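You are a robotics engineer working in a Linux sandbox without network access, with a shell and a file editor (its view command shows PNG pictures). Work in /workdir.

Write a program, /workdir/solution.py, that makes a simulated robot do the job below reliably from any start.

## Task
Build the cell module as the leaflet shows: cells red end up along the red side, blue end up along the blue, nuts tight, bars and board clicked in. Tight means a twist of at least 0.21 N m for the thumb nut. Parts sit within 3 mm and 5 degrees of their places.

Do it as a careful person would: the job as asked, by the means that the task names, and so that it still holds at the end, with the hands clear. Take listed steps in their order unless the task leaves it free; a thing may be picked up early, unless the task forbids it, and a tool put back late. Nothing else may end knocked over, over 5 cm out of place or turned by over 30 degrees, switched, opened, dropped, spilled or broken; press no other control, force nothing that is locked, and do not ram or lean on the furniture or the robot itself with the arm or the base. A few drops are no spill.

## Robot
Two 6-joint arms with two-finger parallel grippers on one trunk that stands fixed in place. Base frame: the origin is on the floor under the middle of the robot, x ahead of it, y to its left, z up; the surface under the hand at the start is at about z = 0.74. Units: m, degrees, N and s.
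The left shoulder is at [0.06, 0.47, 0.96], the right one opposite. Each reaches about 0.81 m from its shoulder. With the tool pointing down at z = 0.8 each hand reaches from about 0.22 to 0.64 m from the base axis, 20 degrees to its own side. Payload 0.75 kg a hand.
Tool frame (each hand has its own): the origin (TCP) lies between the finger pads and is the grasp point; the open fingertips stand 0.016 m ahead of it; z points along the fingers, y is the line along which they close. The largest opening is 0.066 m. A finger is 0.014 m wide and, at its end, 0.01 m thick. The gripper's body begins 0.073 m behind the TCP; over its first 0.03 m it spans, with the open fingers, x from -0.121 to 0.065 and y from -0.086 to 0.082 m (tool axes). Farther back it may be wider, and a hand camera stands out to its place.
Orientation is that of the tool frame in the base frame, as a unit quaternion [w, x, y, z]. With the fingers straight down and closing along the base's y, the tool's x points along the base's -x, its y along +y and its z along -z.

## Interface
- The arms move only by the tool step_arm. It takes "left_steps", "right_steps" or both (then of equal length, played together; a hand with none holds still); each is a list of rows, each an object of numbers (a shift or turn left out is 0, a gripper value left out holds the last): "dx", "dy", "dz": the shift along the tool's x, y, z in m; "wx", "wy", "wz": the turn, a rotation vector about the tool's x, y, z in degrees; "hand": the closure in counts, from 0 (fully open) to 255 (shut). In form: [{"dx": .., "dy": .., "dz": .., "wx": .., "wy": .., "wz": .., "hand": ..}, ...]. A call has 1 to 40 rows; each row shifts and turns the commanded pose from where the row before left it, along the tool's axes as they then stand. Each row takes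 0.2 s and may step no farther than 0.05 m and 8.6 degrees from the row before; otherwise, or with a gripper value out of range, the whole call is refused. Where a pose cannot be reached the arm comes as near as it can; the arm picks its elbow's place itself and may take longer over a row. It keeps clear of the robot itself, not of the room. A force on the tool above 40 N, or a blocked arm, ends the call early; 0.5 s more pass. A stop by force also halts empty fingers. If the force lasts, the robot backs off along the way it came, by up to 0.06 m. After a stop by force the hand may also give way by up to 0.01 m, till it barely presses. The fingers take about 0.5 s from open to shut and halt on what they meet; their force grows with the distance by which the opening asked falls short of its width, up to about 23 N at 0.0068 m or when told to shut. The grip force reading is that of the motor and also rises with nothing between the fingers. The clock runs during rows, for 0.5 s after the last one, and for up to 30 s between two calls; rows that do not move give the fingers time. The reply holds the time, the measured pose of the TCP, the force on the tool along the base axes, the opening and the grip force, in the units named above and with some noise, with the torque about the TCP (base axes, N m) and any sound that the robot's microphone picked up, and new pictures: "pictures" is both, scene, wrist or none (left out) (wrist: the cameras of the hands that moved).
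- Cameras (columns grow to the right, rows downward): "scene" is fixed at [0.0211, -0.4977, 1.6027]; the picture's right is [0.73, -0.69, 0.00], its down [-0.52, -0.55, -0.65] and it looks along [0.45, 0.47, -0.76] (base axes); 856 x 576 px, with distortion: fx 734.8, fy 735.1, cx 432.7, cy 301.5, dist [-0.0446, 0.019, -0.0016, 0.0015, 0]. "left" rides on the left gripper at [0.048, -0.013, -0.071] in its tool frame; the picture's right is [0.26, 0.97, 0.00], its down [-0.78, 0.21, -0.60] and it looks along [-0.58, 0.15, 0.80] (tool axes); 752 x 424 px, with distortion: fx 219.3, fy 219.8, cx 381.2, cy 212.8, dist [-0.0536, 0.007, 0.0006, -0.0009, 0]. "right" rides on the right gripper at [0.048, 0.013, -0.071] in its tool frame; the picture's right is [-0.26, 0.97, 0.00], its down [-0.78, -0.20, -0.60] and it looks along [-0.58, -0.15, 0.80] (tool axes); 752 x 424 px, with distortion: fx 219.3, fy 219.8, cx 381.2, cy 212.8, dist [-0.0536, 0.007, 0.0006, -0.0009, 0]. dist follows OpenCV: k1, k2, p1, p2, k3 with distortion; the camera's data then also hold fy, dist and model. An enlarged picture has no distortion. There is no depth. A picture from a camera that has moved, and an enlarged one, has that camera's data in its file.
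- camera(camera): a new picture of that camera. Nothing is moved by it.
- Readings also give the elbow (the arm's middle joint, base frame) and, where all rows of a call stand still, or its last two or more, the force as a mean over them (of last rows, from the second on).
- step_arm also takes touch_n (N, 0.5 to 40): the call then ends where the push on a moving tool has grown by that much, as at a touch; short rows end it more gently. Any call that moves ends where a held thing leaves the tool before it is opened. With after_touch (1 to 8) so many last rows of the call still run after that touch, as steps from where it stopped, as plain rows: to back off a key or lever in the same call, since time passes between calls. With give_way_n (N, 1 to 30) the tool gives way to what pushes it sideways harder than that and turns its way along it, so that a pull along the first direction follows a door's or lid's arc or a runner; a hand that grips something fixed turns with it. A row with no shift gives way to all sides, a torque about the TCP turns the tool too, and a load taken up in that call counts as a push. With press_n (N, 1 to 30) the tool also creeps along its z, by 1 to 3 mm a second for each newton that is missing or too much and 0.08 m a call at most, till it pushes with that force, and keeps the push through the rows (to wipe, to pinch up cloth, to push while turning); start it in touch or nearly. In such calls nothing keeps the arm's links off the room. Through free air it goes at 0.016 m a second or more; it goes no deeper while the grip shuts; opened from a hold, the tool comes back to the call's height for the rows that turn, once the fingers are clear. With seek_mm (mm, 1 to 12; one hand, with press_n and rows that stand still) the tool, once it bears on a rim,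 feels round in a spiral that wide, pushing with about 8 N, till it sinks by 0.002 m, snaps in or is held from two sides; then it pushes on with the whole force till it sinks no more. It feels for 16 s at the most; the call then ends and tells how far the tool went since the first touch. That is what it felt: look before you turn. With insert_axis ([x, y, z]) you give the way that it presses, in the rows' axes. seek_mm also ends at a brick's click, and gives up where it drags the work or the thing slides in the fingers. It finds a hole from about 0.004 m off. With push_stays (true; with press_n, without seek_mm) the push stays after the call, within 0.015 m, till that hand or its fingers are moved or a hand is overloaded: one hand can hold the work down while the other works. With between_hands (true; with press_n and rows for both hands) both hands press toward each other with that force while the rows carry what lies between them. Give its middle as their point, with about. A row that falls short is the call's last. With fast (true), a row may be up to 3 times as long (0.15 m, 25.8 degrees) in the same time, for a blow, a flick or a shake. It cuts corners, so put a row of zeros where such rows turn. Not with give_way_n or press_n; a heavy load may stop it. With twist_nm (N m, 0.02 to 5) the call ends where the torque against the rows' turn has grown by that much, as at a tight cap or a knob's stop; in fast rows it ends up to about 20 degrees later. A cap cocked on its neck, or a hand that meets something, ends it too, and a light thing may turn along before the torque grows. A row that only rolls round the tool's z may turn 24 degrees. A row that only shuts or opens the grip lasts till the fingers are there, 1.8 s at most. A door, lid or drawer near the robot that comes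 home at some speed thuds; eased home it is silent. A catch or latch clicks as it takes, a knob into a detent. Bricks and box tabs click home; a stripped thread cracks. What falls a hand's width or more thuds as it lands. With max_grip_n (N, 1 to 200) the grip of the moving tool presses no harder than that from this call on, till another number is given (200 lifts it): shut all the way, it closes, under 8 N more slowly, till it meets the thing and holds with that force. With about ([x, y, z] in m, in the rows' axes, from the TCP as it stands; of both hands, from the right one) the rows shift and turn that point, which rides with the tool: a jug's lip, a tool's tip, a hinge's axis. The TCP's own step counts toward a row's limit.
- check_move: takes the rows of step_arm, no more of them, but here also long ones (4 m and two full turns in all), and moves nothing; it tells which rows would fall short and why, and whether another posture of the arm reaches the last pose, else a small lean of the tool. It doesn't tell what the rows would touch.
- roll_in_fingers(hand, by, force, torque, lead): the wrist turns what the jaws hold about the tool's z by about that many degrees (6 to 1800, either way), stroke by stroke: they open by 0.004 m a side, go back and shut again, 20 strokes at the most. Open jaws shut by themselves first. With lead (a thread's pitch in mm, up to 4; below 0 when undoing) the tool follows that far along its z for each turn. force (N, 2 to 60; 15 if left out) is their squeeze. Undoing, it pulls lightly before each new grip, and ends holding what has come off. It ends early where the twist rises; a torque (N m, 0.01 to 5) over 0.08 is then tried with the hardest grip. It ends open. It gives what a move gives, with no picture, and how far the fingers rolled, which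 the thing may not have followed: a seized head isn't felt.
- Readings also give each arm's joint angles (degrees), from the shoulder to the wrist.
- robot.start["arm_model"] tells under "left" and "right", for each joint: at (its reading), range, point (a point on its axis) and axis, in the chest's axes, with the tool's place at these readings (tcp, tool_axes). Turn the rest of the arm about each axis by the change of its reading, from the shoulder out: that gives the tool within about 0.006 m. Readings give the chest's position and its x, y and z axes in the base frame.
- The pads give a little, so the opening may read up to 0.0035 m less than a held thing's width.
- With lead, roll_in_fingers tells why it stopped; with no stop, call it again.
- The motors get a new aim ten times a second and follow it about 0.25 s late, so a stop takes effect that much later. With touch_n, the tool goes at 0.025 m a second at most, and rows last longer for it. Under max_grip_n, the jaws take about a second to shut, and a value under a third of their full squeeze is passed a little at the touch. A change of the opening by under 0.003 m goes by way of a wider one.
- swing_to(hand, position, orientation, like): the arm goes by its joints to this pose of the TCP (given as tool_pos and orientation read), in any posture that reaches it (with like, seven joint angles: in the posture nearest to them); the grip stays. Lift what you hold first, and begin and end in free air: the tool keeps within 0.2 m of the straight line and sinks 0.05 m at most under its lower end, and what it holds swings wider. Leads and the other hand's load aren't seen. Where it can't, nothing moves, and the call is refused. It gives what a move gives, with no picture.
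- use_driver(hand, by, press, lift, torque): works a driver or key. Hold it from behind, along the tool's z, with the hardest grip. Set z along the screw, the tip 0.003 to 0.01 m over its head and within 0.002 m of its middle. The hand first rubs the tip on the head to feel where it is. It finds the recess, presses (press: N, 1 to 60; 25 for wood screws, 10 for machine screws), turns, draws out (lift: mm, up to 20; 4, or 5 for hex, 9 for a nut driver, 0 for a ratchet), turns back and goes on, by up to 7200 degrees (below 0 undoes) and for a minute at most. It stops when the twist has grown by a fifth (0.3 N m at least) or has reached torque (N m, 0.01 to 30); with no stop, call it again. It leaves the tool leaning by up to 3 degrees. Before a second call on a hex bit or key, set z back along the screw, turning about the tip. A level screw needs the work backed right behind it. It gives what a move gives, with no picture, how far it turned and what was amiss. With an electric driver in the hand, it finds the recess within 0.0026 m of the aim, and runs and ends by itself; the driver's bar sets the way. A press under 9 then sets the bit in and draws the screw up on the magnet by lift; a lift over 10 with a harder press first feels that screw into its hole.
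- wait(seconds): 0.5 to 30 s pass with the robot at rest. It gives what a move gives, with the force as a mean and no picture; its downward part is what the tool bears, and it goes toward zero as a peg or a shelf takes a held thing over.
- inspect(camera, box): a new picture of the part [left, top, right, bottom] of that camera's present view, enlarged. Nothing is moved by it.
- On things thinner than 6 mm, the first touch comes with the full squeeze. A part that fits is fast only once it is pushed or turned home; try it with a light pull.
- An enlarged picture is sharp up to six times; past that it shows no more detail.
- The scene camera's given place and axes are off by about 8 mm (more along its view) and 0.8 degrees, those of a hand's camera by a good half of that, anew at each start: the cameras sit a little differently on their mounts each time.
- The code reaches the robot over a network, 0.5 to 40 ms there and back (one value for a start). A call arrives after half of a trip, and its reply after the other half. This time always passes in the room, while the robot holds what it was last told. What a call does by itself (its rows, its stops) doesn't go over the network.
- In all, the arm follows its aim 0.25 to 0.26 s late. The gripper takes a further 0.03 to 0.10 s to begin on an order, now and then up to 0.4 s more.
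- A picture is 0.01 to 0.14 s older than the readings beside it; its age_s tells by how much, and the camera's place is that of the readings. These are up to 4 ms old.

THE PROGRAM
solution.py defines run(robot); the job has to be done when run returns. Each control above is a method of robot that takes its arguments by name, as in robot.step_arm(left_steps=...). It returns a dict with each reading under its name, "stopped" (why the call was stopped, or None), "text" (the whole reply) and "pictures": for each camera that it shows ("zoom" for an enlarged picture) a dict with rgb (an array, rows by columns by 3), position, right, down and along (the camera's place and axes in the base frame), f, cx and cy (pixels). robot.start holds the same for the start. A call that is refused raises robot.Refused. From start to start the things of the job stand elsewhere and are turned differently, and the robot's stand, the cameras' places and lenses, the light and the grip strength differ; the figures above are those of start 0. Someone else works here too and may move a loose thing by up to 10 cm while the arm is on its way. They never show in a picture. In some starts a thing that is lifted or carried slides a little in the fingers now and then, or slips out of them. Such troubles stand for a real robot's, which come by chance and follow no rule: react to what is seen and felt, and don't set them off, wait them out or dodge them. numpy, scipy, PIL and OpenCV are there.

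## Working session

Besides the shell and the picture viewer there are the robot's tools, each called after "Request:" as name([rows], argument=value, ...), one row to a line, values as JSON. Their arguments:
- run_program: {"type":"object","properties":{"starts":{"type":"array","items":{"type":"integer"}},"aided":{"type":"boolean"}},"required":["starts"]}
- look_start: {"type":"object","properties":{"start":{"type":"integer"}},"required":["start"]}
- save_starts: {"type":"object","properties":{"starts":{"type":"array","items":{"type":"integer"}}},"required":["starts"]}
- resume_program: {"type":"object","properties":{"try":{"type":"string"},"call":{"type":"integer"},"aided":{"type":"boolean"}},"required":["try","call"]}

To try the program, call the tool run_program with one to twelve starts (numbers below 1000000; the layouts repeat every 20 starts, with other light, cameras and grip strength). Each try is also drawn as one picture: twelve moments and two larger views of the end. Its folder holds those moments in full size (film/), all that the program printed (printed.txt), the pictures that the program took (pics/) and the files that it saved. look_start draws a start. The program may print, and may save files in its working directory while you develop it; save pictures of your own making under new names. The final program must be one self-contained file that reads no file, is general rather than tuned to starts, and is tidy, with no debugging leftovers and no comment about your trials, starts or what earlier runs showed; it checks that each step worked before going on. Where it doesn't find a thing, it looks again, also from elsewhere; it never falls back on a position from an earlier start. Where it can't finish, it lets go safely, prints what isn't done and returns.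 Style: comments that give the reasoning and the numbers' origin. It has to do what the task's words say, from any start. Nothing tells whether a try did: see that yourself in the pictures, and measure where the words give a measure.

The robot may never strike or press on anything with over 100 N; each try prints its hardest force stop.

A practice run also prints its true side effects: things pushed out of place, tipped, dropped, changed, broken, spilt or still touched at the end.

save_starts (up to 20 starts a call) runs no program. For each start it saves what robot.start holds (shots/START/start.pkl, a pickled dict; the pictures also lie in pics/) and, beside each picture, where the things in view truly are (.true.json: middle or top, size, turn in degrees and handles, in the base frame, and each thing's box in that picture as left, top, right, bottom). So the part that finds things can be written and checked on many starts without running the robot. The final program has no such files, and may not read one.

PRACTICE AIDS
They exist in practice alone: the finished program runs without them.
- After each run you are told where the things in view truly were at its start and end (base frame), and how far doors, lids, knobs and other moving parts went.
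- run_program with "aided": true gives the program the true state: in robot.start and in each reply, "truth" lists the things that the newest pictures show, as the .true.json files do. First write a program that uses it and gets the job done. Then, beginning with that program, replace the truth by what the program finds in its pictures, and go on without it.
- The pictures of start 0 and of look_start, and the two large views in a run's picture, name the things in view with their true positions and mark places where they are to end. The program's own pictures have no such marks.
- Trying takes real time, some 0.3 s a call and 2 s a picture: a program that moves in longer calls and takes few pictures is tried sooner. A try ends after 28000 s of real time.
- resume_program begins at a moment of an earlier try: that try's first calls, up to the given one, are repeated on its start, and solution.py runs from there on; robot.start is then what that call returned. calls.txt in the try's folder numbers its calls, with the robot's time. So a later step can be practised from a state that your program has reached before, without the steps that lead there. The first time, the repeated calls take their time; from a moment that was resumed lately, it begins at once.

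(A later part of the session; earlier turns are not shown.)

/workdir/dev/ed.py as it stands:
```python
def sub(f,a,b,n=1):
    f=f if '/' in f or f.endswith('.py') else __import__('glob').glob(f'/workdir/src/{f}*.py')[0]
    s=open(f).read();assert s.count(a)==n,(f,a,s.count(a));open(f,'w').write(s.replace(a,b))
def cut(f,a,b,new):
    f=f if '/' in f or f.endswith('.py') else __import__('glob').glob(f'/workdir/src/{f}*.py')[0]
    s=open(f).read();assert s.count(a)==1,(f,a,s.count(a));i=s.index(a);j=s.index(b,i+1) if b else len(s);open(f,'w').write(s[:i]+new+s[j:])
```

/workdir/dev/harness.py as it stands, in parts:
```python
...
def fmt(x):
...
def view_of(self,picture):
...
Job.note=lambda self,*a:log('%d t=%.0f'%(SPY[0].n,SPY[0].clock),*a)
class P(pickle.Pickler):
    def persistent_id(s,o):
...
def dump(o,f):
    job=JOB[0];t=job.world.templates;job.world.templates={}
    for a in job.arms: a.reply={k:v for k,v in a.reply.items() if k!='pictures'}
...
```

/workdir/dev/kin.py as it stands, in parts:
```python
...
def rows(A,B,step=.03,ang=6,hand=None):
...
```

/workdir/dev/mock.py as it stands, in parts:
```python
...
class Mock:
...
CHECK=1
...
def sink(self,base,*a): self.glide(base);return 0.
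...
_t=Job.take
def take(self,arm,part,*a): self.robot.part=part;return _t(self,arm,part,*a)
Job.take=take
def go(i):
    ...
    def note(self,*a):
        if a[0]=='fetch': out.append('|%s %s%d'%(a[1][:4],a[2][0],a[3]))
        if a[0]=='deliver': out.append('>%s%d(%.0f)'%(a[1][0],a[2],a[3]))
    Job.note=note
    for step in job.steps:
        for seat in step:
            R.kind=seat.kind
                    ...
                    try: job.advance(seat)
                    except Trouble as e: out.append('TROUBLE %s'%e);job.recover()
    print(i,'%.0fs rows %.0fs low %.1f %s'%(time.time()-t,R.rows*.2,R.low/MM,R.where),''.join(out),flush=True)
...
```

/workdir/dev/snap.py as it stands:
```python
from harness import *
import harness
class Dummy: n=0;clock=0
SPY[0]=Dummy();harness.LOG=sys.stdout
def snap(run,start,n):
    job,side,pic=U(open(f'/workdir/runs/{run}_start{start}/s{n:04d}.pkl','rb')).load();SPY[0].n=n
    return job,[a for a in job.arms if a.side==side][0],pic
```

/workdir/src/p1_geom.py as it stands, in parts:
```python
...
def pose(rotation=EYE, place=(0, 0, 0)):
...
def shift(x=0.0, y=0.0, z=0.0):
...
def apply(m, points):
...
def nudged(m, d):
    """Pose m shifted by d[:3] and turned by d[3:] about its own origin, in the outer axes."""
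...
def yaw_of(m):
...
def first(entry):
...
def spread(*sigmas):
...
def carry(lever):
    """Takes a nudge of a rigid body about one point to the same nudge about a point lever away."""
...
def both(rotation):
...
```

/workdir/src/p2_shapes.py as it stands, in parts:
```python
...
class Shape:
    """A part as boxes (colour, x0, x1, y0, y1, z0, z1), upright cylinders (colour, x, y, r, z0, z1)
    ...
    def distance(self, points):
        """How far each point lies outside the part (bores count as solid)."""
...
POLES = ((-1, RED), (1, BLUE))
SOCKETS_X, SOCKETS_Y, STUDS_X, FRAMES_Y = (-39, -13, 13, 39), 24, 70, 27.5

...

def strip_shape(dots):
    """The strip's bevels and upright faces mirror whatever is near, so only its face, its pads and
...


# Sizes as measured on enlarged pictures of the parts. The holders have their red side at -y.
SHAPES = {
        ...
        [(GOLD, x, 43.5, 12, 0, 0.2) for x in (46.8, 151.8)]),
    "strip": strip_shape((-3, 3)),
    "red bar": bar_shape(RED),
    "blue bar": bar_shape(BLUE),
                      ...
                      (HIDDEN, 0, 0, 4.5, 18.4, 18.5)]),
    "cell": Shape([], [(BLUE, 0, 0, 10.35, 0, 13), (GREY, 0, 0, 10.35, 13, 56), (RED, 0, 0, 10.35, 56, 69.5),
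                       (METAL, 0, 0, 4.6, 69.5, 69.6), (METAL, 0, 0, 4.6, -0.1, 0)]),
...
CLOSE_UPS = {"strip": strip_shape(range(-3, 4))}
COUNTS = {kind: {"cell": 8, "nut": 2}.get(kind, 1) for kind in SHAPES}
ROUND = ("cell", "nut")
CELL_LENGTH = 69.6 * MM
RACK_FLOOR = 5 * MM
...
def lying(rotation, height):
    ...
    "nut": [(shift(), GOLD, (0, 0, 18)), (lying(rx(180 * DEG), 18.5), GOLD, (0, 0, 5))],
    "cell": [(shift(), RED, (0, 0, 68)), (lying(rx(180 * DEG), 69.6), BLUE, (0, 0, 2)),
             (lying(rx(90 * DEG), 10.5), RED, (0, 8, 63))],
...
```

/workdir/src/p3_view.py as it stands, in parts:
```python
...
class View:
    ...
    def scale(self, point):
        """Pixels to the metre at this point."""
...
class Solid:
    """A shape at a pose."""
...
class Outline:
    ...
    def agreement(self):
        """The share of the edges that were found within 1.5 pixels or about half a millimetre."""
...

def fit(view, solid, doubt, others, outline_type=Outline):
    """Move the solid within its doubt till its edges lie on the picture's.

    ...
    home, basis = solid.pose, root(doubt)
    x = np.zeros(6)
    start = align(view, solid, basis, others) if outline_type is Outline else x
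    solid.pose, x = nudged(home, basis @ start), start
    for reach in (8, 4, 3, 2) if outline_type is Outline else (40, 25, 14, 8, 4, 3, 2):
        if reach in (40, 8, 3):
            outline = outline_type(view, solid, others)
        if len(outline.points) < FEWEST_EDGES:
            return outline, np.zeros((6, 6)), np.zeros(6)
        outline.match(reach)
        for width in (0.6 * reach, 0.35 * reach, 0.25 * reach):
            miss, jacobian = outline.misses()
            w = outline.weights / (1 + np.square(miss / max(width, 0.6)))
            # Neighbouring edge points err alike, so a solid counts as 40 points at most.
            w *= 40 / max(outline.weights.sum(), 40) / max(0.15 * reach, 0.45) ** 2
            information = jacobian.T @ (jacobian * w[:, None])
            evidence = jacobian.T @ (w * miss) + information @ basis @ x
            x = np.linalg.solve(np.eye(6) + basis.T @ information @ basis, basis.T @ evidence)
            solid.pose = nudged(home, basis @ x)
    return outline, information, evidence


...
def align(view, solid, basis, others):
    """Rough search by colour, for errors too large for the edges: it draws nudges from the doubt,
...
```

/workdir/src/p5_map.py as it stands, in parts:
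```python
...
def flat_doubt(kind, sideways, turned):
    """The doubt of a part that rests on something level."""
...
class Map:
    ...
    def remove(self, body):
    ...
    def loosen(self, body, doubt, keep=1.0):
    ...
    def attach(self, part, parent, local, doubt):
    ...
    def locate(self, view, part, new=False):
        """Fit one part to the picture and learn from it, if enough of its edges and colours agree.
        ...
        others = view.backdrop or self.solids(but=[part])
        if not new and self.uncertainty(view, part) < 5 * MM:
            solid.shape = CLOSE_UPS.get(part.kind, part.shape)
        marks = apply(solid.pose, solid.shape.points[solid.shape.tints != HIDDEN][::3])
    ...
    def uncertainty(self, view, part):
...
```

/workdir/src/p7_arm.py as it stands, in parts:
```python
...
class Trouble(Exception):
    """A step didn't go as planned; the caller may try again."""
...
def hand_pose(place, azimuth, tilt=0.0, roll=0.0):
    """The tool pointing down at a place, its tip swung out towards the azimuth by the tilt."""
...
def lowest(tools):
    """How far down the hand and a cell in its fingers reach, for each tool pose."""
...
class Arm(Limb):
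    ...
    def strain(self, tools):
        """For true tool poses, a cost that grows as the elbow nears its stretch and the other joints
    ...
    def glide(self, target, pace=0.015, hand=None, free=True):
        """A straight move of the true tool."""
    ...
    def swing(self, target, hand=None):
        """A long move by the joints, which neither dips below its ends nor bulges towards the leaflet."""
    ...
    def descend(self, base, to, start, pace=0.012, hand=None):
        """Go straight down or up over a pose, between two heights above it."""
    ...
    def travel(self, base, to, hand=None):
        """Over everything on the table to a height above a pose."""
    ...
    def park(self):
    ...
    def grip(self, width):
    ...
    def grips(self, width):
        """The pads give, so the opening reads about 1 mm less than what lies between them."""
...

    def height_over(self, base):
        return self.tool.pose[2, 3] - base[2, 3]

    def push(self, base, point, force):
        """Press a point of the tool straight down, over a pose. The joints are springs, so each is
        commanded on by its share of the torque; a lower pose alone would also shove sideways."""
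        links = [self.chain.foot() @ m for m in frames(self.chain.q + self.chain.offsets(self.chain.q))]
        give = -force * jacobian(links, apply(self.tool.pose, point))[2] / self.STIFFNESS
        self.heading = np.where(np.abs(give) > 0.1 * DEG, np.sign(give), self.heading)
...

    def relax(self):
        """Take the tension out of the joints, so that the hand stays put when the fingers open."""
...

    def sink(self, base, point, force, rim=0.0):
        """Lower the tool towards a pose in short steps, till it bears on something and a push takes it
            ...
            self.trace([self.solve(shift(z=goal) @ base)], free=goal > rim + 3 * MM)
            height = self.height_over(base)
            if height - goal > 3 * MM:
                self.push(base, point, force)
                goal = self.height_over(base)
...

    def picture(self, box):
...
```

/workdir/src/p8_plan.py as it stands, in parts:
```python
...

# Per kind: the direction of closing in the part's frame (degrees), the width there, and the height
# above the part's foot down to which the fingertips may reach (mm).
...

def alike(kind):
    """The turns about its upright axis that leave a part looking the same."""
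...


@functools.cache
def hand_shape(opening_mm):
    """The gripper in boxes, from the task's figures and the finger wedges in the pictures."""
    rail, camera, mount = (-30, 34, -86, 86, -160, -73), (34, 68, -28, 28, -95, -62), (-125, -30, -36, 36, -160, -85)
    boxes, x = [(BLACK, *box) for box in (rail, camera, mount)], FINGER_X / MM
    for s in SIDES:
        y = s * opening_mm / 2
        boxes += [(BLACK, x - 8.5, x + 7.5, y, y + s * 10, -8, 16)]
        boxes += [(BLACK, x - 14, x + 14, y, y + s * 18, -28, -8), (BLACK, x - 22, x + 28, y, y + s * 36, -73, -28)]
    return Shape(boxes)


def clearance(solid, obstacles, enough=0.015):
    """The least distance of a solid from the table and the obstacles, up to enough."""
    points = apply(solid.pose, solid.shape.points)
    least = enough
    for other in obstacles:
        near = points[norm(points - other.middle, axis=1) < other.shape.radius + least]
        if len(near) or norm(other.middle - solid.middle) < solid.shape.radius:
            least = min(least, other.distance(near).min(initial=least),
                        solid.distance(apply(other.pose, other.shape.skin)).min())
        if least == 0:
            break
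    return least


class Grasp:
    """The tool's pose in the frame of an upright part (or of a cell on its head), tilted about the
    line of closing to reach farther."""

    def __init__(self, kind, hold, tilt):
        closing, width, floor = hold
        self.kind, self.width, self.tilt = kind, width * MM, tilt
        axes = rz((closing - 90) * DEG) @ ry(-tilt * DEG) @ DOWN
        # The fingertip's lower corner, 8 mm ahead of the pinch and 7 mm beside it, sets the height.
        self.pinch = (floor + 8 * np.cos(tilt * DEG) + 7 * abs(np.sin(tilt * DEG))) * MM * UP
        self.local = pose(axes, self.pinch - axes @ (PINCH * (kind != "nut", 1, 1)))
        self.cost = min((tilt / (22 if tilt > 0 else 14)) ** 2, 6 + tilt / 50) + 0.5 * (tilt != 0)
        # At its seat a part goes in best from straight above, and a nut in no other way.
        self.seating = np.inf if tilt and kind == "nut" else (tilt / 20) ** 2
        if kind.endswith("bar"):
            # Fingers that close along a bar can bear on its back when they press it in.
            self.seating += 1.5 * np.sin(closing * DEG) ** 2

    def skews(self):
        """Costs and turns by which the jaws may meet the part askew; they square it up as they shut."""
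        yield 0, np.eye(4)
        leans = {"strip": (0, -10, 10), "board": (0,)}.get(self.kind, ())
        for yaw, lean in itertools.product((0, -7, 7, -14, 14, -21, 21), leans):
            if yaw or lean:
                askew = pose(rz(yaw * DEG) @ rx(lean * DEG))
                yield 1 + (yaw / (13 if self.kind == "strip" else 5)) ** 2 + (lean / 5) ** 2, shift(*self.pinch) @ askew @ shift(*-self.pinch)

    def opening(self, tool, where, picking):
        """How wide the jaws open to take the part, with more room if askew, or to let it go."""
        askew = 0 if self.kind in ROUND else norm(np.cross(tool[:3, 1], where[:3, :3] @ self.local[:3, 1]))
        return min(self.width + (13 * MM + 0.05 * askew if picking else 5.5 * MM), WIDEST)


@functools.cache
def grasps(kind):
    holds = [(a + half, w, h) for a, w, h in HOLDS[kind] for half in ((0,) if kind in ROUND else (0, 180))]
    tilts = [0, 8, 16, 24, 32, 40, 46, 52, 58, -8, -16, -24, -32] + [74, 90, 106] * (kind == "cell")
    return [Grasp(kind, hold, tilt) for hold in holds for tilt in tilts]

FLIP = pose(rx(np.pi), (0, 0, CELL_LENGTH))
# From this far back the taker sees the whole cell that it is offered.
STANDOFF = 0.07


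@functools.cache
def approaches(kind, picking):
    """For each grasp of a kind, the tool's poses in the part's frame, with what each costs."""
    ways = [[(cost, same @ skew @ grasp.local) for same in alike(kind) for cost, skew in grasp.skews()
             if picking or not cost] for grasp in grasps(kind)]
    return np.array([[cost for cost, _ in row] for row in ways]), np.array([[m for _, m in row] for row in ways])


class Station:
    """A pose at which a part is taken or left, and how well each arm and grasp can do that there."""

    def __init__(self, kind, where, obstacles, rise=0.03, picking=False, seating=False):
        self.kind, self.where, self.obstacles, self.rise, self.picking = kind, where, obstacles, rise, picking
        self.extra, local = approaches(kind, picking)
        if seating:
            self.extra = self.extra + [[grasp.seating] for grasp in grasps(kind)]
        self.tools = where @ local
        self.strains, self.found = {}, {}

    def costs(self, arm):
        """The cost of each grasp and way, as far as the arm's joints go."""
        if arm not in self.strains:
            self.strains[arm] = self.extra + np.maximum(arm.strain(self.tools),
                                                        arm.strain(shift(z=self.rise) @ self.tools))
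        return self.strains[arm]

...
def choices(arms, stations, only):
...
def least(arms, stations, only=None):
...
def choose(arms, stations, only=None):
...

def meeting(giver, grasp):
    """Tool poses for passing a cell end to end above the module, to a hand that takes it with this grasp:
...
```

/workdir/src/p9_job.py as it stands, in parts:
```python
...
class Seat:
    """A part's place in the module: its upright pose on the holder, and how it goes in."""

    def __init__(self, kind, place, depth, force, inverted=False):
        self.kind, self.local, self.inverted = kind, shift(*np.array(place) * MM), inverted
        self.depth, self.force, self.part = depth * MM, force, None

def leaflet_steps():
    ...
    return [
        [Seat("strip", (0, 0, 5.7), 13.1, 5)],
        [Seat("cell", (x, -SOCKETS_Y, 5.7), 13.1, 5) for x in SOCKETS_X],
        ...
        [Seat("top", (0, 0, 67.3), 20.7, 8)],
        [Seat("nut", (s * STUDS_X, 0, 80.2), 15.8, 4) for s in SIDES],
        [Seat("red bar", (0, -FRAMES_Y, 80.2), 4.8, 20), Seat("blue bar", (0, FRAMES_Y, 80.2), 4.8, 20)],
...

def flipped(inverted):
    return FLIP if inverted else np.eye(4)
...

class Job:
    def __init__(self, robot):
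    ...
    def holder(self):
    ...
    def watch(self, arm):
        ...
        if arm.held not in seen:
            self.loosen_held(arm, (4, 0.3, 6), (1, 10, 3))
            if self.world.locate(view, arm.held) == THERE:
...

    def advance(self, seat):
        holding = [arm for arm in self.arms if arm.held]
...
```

View /workdir/v/a.png

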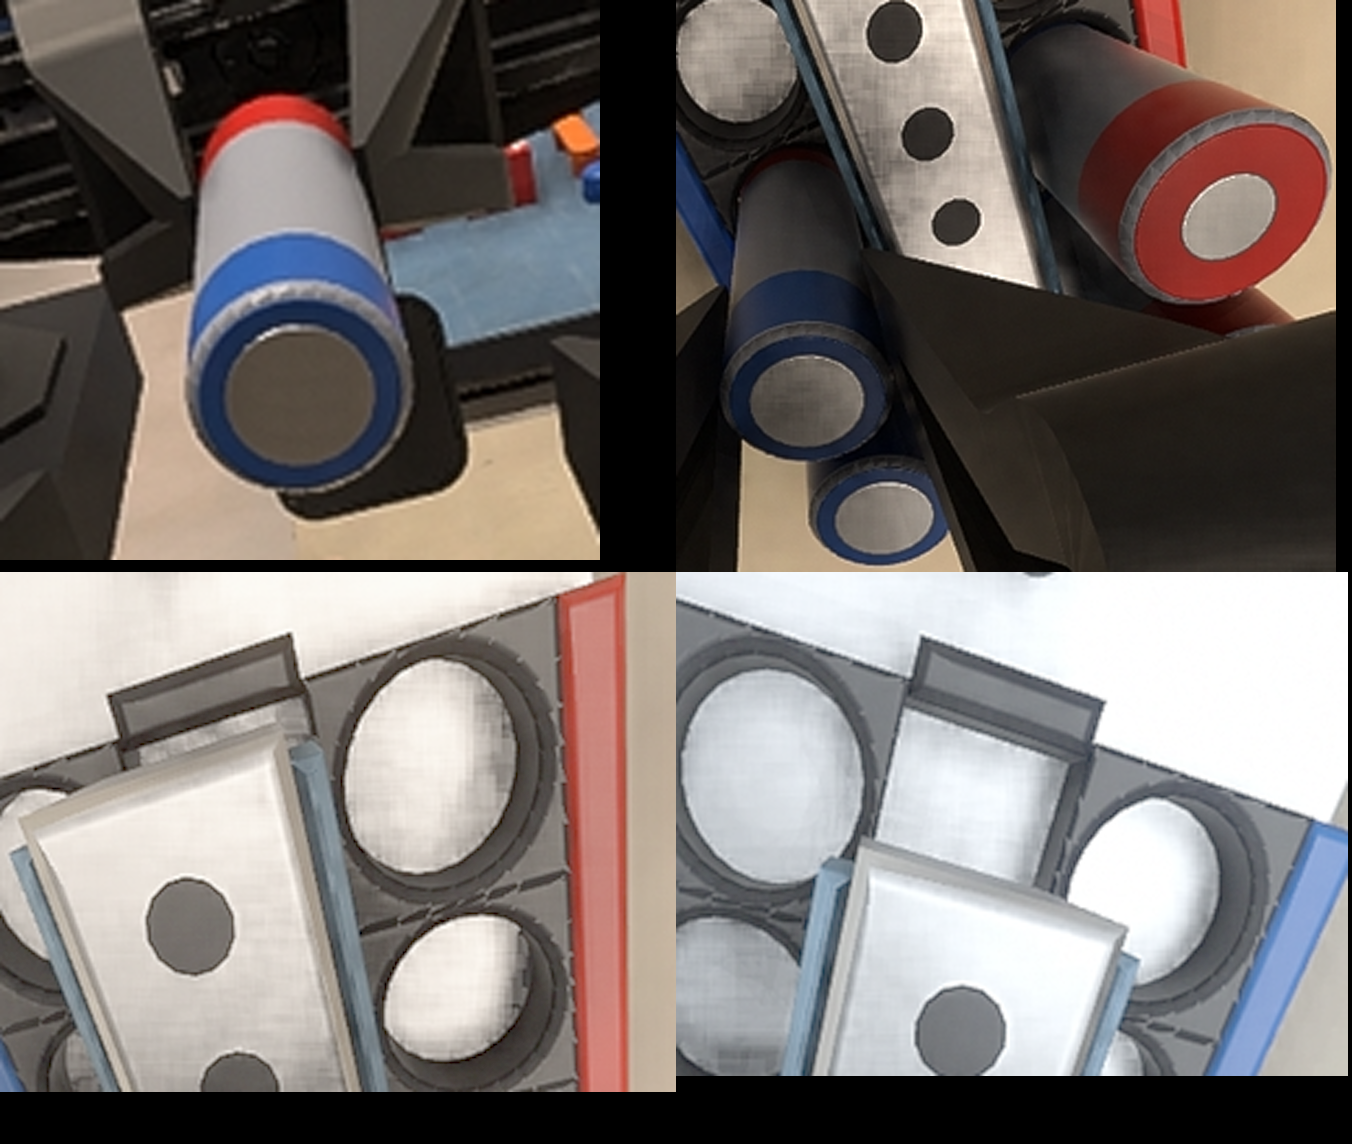

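```bash
cd /workdir
PYTHONPATH=dev python - <<'E'
from ed import *
cut('p2','def strip_shape(dots)','# Sizes as measured on','')
sub('p2','''    "strip": strip_shape((-3, 3)),
''','''    # The strip's bevels and upright faces mirror what is near: the pads, and lower down the table.
    "strip": Shape(
        [(WOOD, -50, 50, -10, 10, 0, 18), (HIDDEN, -50, 50, -10, 10, 18, 43), (METAL, -49, 49, -9, 9, 43, 44)]
        + [(PAD, -48, 48, s * 10, s * 12.4, 18, 39.8) for s in SIDES],
        [(DOT, i * DOT_PITCH, 0, 3.4, 44, 44.1) for i in range(-3, 4)]),
''')
sub('p2','SOCKETS_X, SOCKETS_Y, STUDS_X, FRAMES_Y = (-39, -13, 13, 39), 24, 70, 27.5','SOCKETS_X, SOCKETS_Y, STUDS_X, FRAMES_Y, DOT_PITCH = (-39, -13, 13, 39), 24, 70, 27.5, 13.33')
cut('p2','''    "cell": Shape([], [(BLUE''','COUNTS = {','''    "cell": Shape([], [(BLUE, 0, 0, 10.35, 0.3, 13.2), (GREY, 0, 0, 10.35, 13.2, 56.5), (RED, 0, 0, 10.35, 56.5, 69.7),
                       (METAL, 0, 0, 4.6, 69.7, 69.8), (METAL, 0, 0, 7, 0.2, 0.3)]),
}
# From nearby, a cell's bare chamfers show as well.
CLOSE_UPS = {"cell": Shape([], [
    (BLUE, 0, 0, 10.45, 1, 13.2), (GREY, 0, 0, 10.45, 13.2, 56.5), (RED, 0, 0, 10.45, 56.5, 69),
    (GREY, 0, 0, 10.4, 0.8, 69.2), (HIDDEN, 0, 0, 9.9, 0.4, 69.6), (GREY, 0, 0, 9.85, 0.3, 69.7),
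    (BLUE, 0, 0, 9.2, 0, 0.3), (GREY, 0, 0, 7, -0.1, 0), (RED, 0, 0, 9.2, 69.7, 70), (GREY, 0, 0, 4.6, 70, 70.1)])}
# Rows of like features also fit one place along.
PITCHES = {"strip": DOT_PITCH * MM}
''')
sub('p2','(GREY, 0, 0, 10.4, 0.8, 69.2), (HIDDEN, 0, 0, 9.9, 0.4, 69.6), (GREY, 0, 0, 9.85, 0.3, 69.7),','(GREY, 0, 0, 10.4, 0.8, 69.2), (GREY, 0, 0, 9.85, 0.3, 69.7),')
sub('p2','CELL_LENGTH = 69.6 * MM','CELL_LENGTH = 70 * MM')
sub('p2','lying(rx(180 * DEG), 69.6)','lying(rx(180 * DEG), 70)')
sub('p3','def fit(view, solid, doubt, others, outline_type=Outline):','def fit(view, solid, doubt, others, outline_type=Outline, guess=None):')
sub('p3','''    x = np.zeros(6)
    start = align(view, solid, basis, others) if outline_type is Outline else x
    solid.pose, x = nudged(home, basis @ start), start
''','''    if guess is not None:
        x = np.linalg.lstsq(basis, gap(guess, home), rcond=None)[0]
    else:
        x = align(view, solid, basis, others) if outline_type is Outline else np.zeros(6)
    solid.pose = nudged(home, basis @ x)
''')
sub('p5','''        if not new and self.uncertainty(view, part) < 5 * MM:
''','''        if view.scale(solid.middle) > 2 / MM:
''')
sub('p5','''        if len(outline.points) < FEWEST_EDGES:
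            return UNSEEN
        agreement, merit''','''        if len(outline.points) < FEWEST_EDGES:
            return UNSEEN
        for slip in SIDES * (part.kind in PITCHES and part.parent is None and outline.agreement() < 0.95):
            along = shift(slip * PITCHES[part.kind])
            rival = Solid(solid.shape, part.pose @ along)
            result = fit(view, rival, rows @ self.doubt @ rows.T + leeway, others, guess=solid.pose @ along)
            if len(result[0].points) > 0.7 * len(outline.points) and result[0].agreement() > outline.agreement() + 0.05:
                (outline, information, evidence), solid = result, rival
                part.local = part.local @ along
                self.loosen(part, flat_doubt(part.kind, 5 * MM, DEG))
                break
        agreement, merit''')

cut('p8','# Per kind: the direction of closing','def alike(kind)','''FLIP = pose(rx(np.pi), (0, 0, CELL_LENGTH))
# From this far back the taker sees the whole of a part that it is offered.
STANDOFF = 0.07


def hold(width, reach, closing=0, side=0, cost=0):
    """A way to hold a part, in mm and degrees: its width there, the point down to which the fingertips
    reach, the turn of the line of closing from the part's y, and the turn about the part's x from above
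    to the side from which the hand comes."""
    return width * MM, pose(rx(side * DEG) @ rz(closing * DEG), np.multiply(reach, MM)), cost


# Fingers that close along a bar have its back under them when they press it in.
BAR_HOLDS = [hold(12.8, (0, 0, 12.2), a, cost=1.5 * np.cos(a * DEG) ** 2) for a in range(0, 180, 30)]
# The later holds of each kind are for a part that has fallen over, and leave room for the other hand.
HOLDS = {
    "cell": [hold(21, (0, 0, 48)), hold(21, (0, 0, 22), side=180)],
    "strip": [hold(25, (0, 0, 22)), hold(25, (18, 0, 24), cost=6), hold(44, (12, 6, 22), side=90)],
    "top": [hold(13.6, (0, 0, 20)), hold(50, (0, 0, 16), 90)],
    "nut": [hold(30.4, (0, 0, 6.5)), hold(30.4, (0, 0, 16), side=180)],
    "red bar": BAR_HOLDS + [hold(10.4, (30, 5, 5.2), side=90)],
    "blue bar": BAR_HOLDS + [hold(10.4, (30, 5, 5.2), side=90)],
    "board": [hold(7.4, (0, 0, 18)), hold(40, (0, 0, 18), 90), hold(40, (0, 3, 8), 90, side=90)],
}


''')
cut('p8','class Grasp:','@functools.cache\ndef approaches','''class Grasp:
    """The tool's pose in a part's frame for one hold, tilted about the line of closing to reach farther."""

    def __init__(self, kind, width, frame, cost, tilt):
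        self.kind, self.width, self.tilt = kind, width, tilt
        axes = frame[:3, :3] @ ry(-tilt * DEG) @ DOWN
        # The fingertip's lower corner, 8 mm ahead of the pinch and 7 mm beside it, sets the height.
        self.pinch = apply(frame, (8 * abs(np.cos(tilt * DEG)) + 7 * abs(np.sin(tilt * DEG))) * MM * UP)
        # A nut is held on the wrist's axis, about which it will be turned.
        self.local = pose(axes, self.pinch - axes @ (PINCH * (kind != "nut", 1, 1)))
        self.cost = min((tilt / (22 if tilt > 0 else 14)) ** 2, 6 + abs(tilt) / 50) + 0.5 * (tilt != 0)
        # At its seat a part goes in best from straight above, and a nut in no other way.
        self.seating = np.inf if tilt and kind == "nut" else cost + (tilt / 20) ** 2

    def skews(self):
        """Costs and turns by which the jaws may meet the part askew; they square it up as they shut."""
        yield 0, np.eye(4)
        leans = {"strip": (0, -10, 10), "board": (0,)}.get(self.kind, ())
        for yaw, lean in itertools.product((0, -7, 7, -14, 14, -21, 21), leans):
            if yaw or lean:
                askew = shift(*self.pinch) @ pose(rz(yaw * DEG) @ rx(lean * DEG)) @ shift(*-self.pinch)
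                yield 1 + (yaw / (13 if self.kind == "strip" else 5)) ** 2 + (lean / 5) ** 2, askew

    def opening(self, tool, where, picking):
        """How wide the jaws open to take the part, with more room if askew, or to let it go."""
        askew = 0 if self.kind in ROUND else norm(np.cross(tool[:3, 1], where[:3, :3] @ self.local[:3, 1]))
        return min(self.width + (13 * MM + 0.05 * askew if picking else 5.5 * MM), WIDEST)


@functools.cache
def grasps(kind):
    tilts = [0, 8, 16, 24, 32, 40, 46, 52, 58, -8, -16, -24, -32] + [74, 90, -90] * (kind in ROUND)
    return [Grasp(kind, width, frame @ pose(rz(half)), cost, tilt) for width, frame, cost in HOLDS[kind]
            for half in (0, np.pi)[:1 + (kind not in ROUND)] for tilt in tilts]


''')
sub('p8','''        self.tools = where @ local
        self.strains, self.found = {}, {}
''','''        self.tools = where @ local
        self.downward = self.tools[..., 2, 2] < -0.5
        self.strains, self.found = {}, {}
''')
sub('p8','''            self.strains[arm] = self.extra + np.maximum(arm.strain(self.tools),
                                                        arm.strain(shift(z=self.rise) @ self.tools))
''','''            tools, strains = self.tools[self.downward], np.full(self.downward.shape, np.inf)
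            strains[self.downward] = np.maximum(arm.strain(tools), arm.strain(shift(z=self.rise) @ tools))
            self.strains[arm] = self.extra + strains
''')
cut('p8','def meeting(giver',None,'''@functools.cache
def passes(giving, taking):
    """The taker's tool poses, in the giver's tool frame, in which both hands fit on one part."""
    giver = [Solid(hand_shape(round(giving.width / MM) + spare), np.eye(4)) for spare in (0, 8)]
    taker = hand_shape(round(taking.width / MM) + 12)
    tools = [inv(giving.local) @ same @ taking.local for same in alike(giving.kind)[::1 + (giving.kind in ROUND)]]
    return [tool for tool in tools if norm(apply(tool, PINCH) - PINCH) > 0.02 or abs(tool[1, 1]) < 0.3
            if all(clearance(Solid(taker, tool @ shift(z=-back)), giver) > 3 * MM for back in (0, 0.03))]


def meeting(giver, grasp):
    """Cost, giver's tool pose and taker's pose relative to it for passing a part above the module:
    each hand comes from its own side, and the taker's camera looks down past the giver's fingers."""
    side, best = np.sign(giver.shoulder[1]), (np.inf, None, None)
    ways = np.array([hand_pose((0, 0, 0), -side * azimuth * DEG, tilt * DEG, roll * DEG)
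                     for azimuth in range(50, 131, 20) for tilt in range(30, 121, 15) for roll in range(0, 360, 30)])
    gives = np.concatenate([shift(x, y * side, TABLE + z) @ ways
                            for x in (0.32, 0.38, 0.44) for y in (-0.03, 0.03, 0.09) for z in (0.28, 0.34)])
    giving = np.where(lowest(gives) > TABLE + 0.15, giver.strain(gives), np.inf)
    gives, giving = gives[giving < 2], giving[giving < 2]
    for way in passes(giver.grasp, grasp):
        takes = gives @ way
        costs = giving + np.maximum(giver.other.strain(takes), giver.other.strain(takes @ shift(z=-STANDOFF)))
        costs += way[1, 0] ** 2 + 1 - takes[:, 2, 0]
        costs[(lowest(takes) < TABLE + 0.15) | (side * takes[:, 1, 2] < 0.3)] = np.inf
        best = min(best, (costs.min(), gives[costs.argmin()], way), key=first)
    return best
''')

sub('p9','''    """A part's place in the module: its upright pose on the holder, and how it goes in."""

    def __init__(self, kind, place, depth, force, inverted=False):
        self.kind, self.local, self.inverted = kind, shift(*np.array(place) * MM), inverted
''','''    """A part's place in the module: its pose on the holder, and how it goes in."""

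    def __init__(self, kind, place, depth, force, rest=np.eye(4)):
        self.kind, self.local, self.rest = kind, shift(*np.array(place) * MM) @ rest, rest
''')
cut('p9','        [Seat("strip"','        [Seat("nut"','''        [Seat("strip", (0, 0, 6), 14, 4)],
        [Seat("cell", (x, -SOCKETS_Y, 6), 14, 4) for x in SOCKETS_X],
        [Seat("cell", (x, SOCKETS_Y, 6), 14, 4, FLIP) for x in SOCKETS_X],
        [Seat("top", (0, 0, 68), 21, 6)],
''')
cut('p9','def flipped(inverted)','class Job:','')
cut('p9','    def take(self','    def advance(self','''    def take(self, arm, part, station, grasp):
        tool = station.best(arm, grasp)[1]
        opening = grasp.opening(tool, station.where, True)
        way = inv(part.pose) @ tool
        arm.travel(tool, 0.11, hand=WIDEST)
        self.look(arm)
        self.need(part)
        arm.descend(part.pose @ way, 0.036, 0.11, hand=opening)
        self.look(arm)
        self.need(part)
        arm.descend(part.pose @ way, 0.008, 0.036, pace=0.008)
        arm.descend(part.pose @ way, 0, 0.008, pace=0.004)
        self.close_on(arm, part, grasp, opening)
        arm.descend(arm.tool.pose, 0.03, 0, pace=0.008)

    def close_on(self, arm, part, grasp, opening):
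        """The jaws centre the part and square it up; along the pads it stays where it was."""
        ideal, pinch = inv(grasp.local), shift(*grasp.pinch)
        off = min((gap(inv(arm.tool.pose) @ part.pose @ same @ pinch, ideal @ pinch) for same in alike(part.kind)),
                  key=norm)
        arm.grip(0)
        self.note("took", part.kind, off, arm.opening)
        if not arm.grips(grasp.width):
            arm.grip(opening)
            raise Trouble(f"the {part.kind} wasn't between the fingers")
        arm.held, arm.grasp = part, grasp
        local = nudged(ideal @ pinch, off * (1, 0, 1, 0, 1, 0)) @ inv(pinch)
        self.world.attach(part, arm.tool, local, np.zeros((6, 6)))
        self.loosen_held(arm, 1.2 * MM, 2.5 * DEG)

    def loosen_held(self, arm, slide, pivot):
        """A held part can slide along the pads and pivot between them; it gives little in other ways."""
        lever = carry(arm.held.local[:3, 3] - PINCH)
        twist = 0.8 if arm.held.kind.endswith("bar") else 0.15
        doubt = spread(slide, 0.15 * slide, slide, 0.15 * pivot, pivot, twist * pivot)
        self.world.loosen(arm.held, lever @ doubt @ lever.T)

    def let_go(self, arm, parent, where, doubt):
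        """Leave the held part at a pose in the parent's frame, and draw the hand clear of it."""
        part, arm.held = arm.held, None
        arm.relax()
        arm.grip(arm.grasp.width + 5.5 * MM)
        self.world.attach(part, parent, where, doubt)
        arm.descend(arm.tool.pose, 0.035, 0, pace=0.008)
        return part

    def set_down(self, arm, station):
        part = arm.held
        where = station.best(arm, arm.grasp)[1] @ inv(arm.grasp.local)
        arm.travel(where @ inv(part.local), 0.05)
        self.loosen_held(arm, MM, 2 * DEG)
        self.watch(arm)
        arm.descend(where @ inv(part.local), 6 * MM, 0.05)
        self.note("down", arm.sink(where @ inv(part.local), 2))
        where[:2, 3] += (part.middle - apply(where, part.shape.middle))[:2]
        self.let_go(arm, None, where, flat_doubt(part.kind, 2 * MM, 2 * DEG))
        self.look(arm)

    def hand_over(self, giver, grasp, offer, way):
        """Turn a part over: the other hand takes it from another side."""
        taker, part = giver.other, giver.held
        way, opening = giver.grasp.local @ way, grasp.width + 0.012
        giver.travel(offer, 0)
        self.loosen_held(giver, MM, 2 * DEG)
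        self.watch(giver)
        giver.offering, taker.parked = True, False
        try:
            taker.swing(part.pose @ way @ shift(z=-STANDOFF), hand=WIDEST)
            for back in (0.04, 0.01):
                view = taker.view_of(taker.picture(BOX))
                verdict = self.world.locate(view, part)
                self.show(view)
                self.note("offered", verdict, gap(part.pose @ way, taker.tool.pose))
                taker.glide(part.pose @ way @ shift(z=-back), pace=0.008, hand=opening)
            taker.glide(part.pose @ way, pace=0.004)
            self.close_on(taker, part, grasp, opening)
            giver.held = None
            giver.grip(giver.grasp.width + 0.008)
            giver.glide(giver.tool.pose @ shift(z=-0.05), pace=0.01, free=False)
        finally:
            giver.offering = False
        giver.park()

    def show(self, view):
        pass

    def insert(self, arm, seat, station):
        part, local = arm.held, inv(self.holder.pose) @ station.best(arm, arm.grasp)[1] @ inv(arm.grasp.local)

        def aim(x=0.0, y=0.0):
            return self.holder.pose @ shift(x, y) @ local @ inv(part.local)

        def misfit():
            d = gap(part.pose @ inv(seat.rest), self.holder.pose @ local @ inv(seat.rest))
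            return both(self.holder.pose[:3, :3].T) @ d

        # A cell passes the ledge of the cooling strip's pad 3 mm out from its socket.
        aside = 3 * MM * np.sign(seat.local[1, 3]) if seat.kind == "cell" else 0
        high, low = 0.075 if seat.kind == "cell" else seat.depth + 0.04, seat.depth + 0.014
        arm.travel(aim(y=aside), high)
        self.loosen_held(arm, MM, 2 * DEG)
        self.watch(arm)
        arm.descend(aim(y=aside), low, high)
        for attempt in range(8):
            self.watch(arm)
            arm.descend(aim(), seat.depth + 6 * MM, low, pace=0.004)
            self.note("above", misfit())
            self.misfit = misfit
            height = arm.sink(aim(), seat.force, seat.depth)
            self.misfit = None
            self.note("sunk", misfit())
            arm.relax()
            self.world.loosen(self.holder, flat_doubt("holder", MM, 0.7 * DEG))
            self.loosen_held(arm, 0.7 * MM, 2 * DEG)
            self.watch(arm)
            self.note("seen", misfit())
            if misfit()[2] < 3 * MM:
                break
            arm.descend(aim(), low + 0.01, height, pace=0.004)
            arm.descend(aim(), low, low + 0.01, pace=0.004)
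        else:
            raise Trouble(f"the {seat.kind} wouldn't go in")
        seat.part = self.let_go(arm, self.holder, local, spread(*[0.5 * MM] * 3, DEG, DEG, 0.5 * DEG))
        self.look(arm)
        self.note("left", misfit())

    # ------------------------------------------------------------ routes

    def target(self, seat):
        solids = self.world.solids(but=[arm.held for arm in self.arms])
        return Station(seat.kind, self.holder.pose @ seat.local, solids, seat.depth + 0.012, seating=True)

    def spots(self, part, rest):
        """Free poses in the middle of the table at which a part can be left for a better grasp."""
        others = [p for p in self.world.parts() if p is not part]
        yaws = (0,) if part.kind in ROUND else np.arange(0, 360 // len(alike(part.kind)), 30) * DEG
        for x, y in itertools.product(np.arange(0.34, 0.57, 0.03), np.arange(-0.36, 0.37, 0.03)):
            room = min(p.distance(np.array([[x, y, TABLE + 0.01]]))[0] for p in others)
            if room > np.abs(part.shape.points[:, :2]).max() + 0.03 and part.kind != "board":
                yield from (pose(rz(yaw), (x, y, TABLE)) @ rest for yaw in yaws)

    def by_way_of_table(self, part, seat, target, arms, before=(), only=None):
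        """Cost, arm, grasp and spot of the best way to the seat with a stop on the table, for these arms
        and the stations that they serve first."""
        others, best = self.world.solids(but=[part]), (np.inf, None, None, None)
        spots = [Station(part.kind, where, others) for where in self.spots(part, seat.rest)]
        listed = [(least(arms, [*before, spot], only) + least(self.arms, [spot, target]), spot) for spot in spots]
        for bound, spot in sorted(listed, key=first)[:30]:
            if bound + DETOUR < best[0] - 1:
                cost, arm, grasp = choose(arms, [*before, spot], only)
                cost += choose(self.arms, [spot, target])[0] + DETOUR
                best = min(best, (cost, arm, grasp, spot), key=first)
        return best

    def takings(self, taker, target):
        """The grasps with which a hand may take a part over, with the cost from there on, best first."""
        ideal, listed = choose(self.arms, [target])[0], []
        for grasp in grasps(target.kind):
            if (target.where @ grasp.local)[2, 2] < -0.8:
                by_table = np.inf if target.kind == "board" else ideal + DETOUR + 1
                listed.append((grasp.cost + min(target.best(taker, grasp)[0], by_table), grasp))
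        return [entry for entry in sorted(listed, key=first) if entry[0] < np.inf]

    def by_way_of_hands(self, source, target, giver):
        """Cost, arm and grasp of the best way to take up a part that the other hand has to take over."""
        best, takings = (np.inf, None, None), self.takings(giver.other, target)
        for bound, _, grasp in sorted(choices([giver], [source], None), key=first):
            if takings and bound + takings[0][0] + 2 * DETOUR < best[0]:
                onward = next((cost for cost, taking in takings if passes(grasp, taking)), np.inf)
                best = min(best, (grasp.cost + source.best(giver, grasp)[0] + onward + 2 * DETOUR, giver, grasp), key=first)
        return best

    def fetch(self, seat):
        """Take up the loose part that is the easiest to bring to this seat."""
        target = self.target(seat)
        sources = {part: Station(part.kind, part.pose, self.world.solids(but=[part]), picking=True)
                   for part in self.loose(seat.kind)}
        parts = sorted(sources, key=lambda part: least(self.arms, [sources[part]]))
        ready = [part for part in parts if part.pose[:3, 2] @ target.where[:3, 2] > 0.9]
        nearest = sorted(parts, key=lambda part: least(self.arms, [sources[part], target]))
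        routes = [choose(self.arms, [sources[part], target]) + (part,) for part in nearest[:3]]
        if ready and min(map(first, routes)) > choose(self.arms, [target])[0] + DETOUR + 2:
            routes.append(self.by_way_of_table(ready[0], seat, target, self.arms, [sources[ready[0]]])[:3] + (ready[0],))
        for part in [part for part in parts if part not in ready][:3]:
            routes += [self.by_way_of_hands(sources[part], target, arm) + (part,) for arm in self.arms]
        cost, arm, grasp, part = min(routes, key=first, default=(np.inf, None, None, None))
        if cost == np.inf:
            raise Trouble(f"no {seat.kind} lies where a hand can take it")
        self.note("fetch", seat.kind, arm.side, grasp.tilt, "cost", cost, part.middle)
        self.take(arm, part, sources[part], grasp)

    def deliver(self, arm, seat):
        """Bring the held part one leg nearer to its seat."""
        target, detour = self.target(seat), (np.inf,)
        cost = choose([arm], [target], arm.grasp)[0]
        if cost > choose(self.arms, [target])[0] + DETOUR and (target.where @ arm.grasp.local)[2, 2] < -0.5:
            detour = self.by_way_of_table(arm.held, seat, target, [arm], only=arm.grasp)
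        self.note("deliver", arm.side, arm.grasp.tilt, cost, detour[0])
        if detour[0] < cost:
            return self.set_down(arm, detour[3])
        if cost < np.inf:
            return self.insert(arm, seat, target)
        for _, grasp in self.takings(arm.other, target):
            cost, offer, way = meeting(arm, grasp) if passes(arm.grasp, grasp) else (np.inf, None, None)
            if cost < np.inf:
                return self.hand_over(arm, grasp, offer, way)
        raise Trouble(f"there is no way to bring the {seat.kind} to its seat")

''')
sub('p9','self.loosen_held(arm, (4, 0.3, 6), (1, 10, 3))','self.loosen_held(arm, 5 * MM, 10 * DEG)')
sub('p7','def push(self, base, point, force):','def push(self, base, force):')
sub('p7','"""Press a point of the tool straight down, over a pose.','"""Press the fingertips straight down, over a pose.')
sub('p7','apply(self.tool.pose, point))[2]','apply(self.tool.pose, PINCH))[2]')
sub('p7','def sink(self, base, point, force, rim=0.0):','def sink(self, base, force, rim=0.0):')
sub('p7','self.push(base, point, force)','self.push(base, force)')
sub('p7','''            height = self.height_over(base)
            if height - goal''','''            height = self.height_over(base)
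            self.step_note(goal)
            if height - goal''')
sub('p7','''    def height_over(self''','''    def step_note(self, goal):
        pass

    def height_over(self''')
sub('/workdir/dev/harness.py','class P(pickle.Pickler):','''def step_note(self,goal):
    m=getattr(JOB[0],'misfit',None)
    if m: print('      goal %.1f'%(goal*1e3),fmt(m()),file=CALLS,flush=True)
Arm.step_note=step_note
class P(pickle.Pickler):''')
sub('/workdir/dev/harness.py','job=JOB[0];t=job.world.templates;','job=JOB[0];job.misfit=None;t=job.world.templates;')
sub('/workdir/dev/mock.py',"    for step in job.steps:\n","    if TOPPLE:\n        for k in('strip','red bar','board','nut','cell'):\n            p=job.world.parts(k)[0];p.local=pose(rz(yaw_of(p.pose)),[*p.pose[:2,3],TABLE])@RESTS[k][-1][0]\n            if k=='board': job.world.remove(job.world.parts('stand')[0])\n    for step in job.steps:\n")
sub('/workdir/dev/mock.py',"CHECK=1\n","import os;CHECK=int(os.environ.get('CHECK',0));TOPPLE=int(os.environ.get('TOPPLE',0))\n")
sub('/workdir/dev/mock.py',"out.append('>%s%d(%.0f)'%(a[1][0],a[2],a[3]))","out.append('>%s%d'%(a[1][0],a[2])+('T' if a[4]<a[3] else 'H' if a[3]==np.inf else '(%.0f)'%a[3]*int(a[3]>4)))")
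sub('/workdir/dev/mock.py',"except Trouble as e: out.append('TROUBLE %s'%e);job.recover()","except Trouble as e: out.append(' TROUBLE %s '%e);job.recover();break")
sub('/workdir/dev/mock.py',"'|%s %s%d'%(a[1][:4],a[2][0],a[3])","' %s:'%(a[1][:2])")
E
pkill -f dev/mock.py; export OMP_NUM_THREADS=1; (python dev/d1.py > v/d1.txt 2>&1 &); python dev/mock.py 0 5 14 2>&1 | tail; cat v/d1.txt | cut -c1-120
```

```text
0 43s rows 428s low 1000.0   st:>l-8 ce:>r16 ce:>l16 ce:>l8 ce:>l0 ce:>l0H>r0 ce:>l0H>r0 ce:>l0H>r0 ce:>r16H>l0 to:>r0 nu:>r0 nu:>r0 re:>r0 bl:>r0 bo:>r0
5 52s rows 507s low 1000.0   st:>l32(14) ce:>r16 ce:>l16T ce:>r16 ce:>r24(5) ce:>l16T ce:>r16 ce:>l0H>r0 ce:>l0H>r0 ce:>l0H>r0 ce:>l0H>r0 to:>r0 nu:>r0 nu:>r0 re:>r0 bl:>r8 bo:>r8
14 58s rows 475s low 1000.0   st:>l-24(7) ce:>r16 ce:>l16 ce:>l24(4) ce:>l8T ce:>r8 ce:>l0H>r0 ce:>l0H>r0 ce:>l0H>r0 ce:>l0H>r0 to:>r0 nu:>r0 nu:>r16T nu:>r0 re:>r0 bl:>r0 bo:>r52(14)
Traceback (most recent call last):
  File "/workdir/dev/d1.py", line 20, in <module>
    for i in STARTS: go(i,0)
                     ~~^^^^^
  File "/workdir/dev/d1.py", line 12, in go
    r=W.study(v)
  File "/workdir/src/p5_map.py", line 307, in study
    self.discover(view, kind, fallen, unsettled)
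    ~~~~~~~~~~~~~^^^^^^^^^^^^^^^^^^^^^^^^^^^^^^^
  File "/workdir/src/p5_map.py", line 248, in discover
    if self.locate(view, part, new=True) == THERE:
       ~~~~~~~~~~~^^^^^^^^^^^^^^^^^^^^^^
  File "/workdir/src/p5_map.py", line 157, in locate
    for slip in SIDES * (part.kind in PITCHES and part.parent is None and outline.agreement() < 0.95):
                ~~~~~~^~~~~~~~~~~~~~~~~~~~~~~~~~~~~~~~~~~~~~~~~~~~~~~~~~~~~~~~~~~~~~~~~~~~~~~~~~~~~~~
TypeError: can't multiply sequence by non-int of type 'numpy.bool'
```

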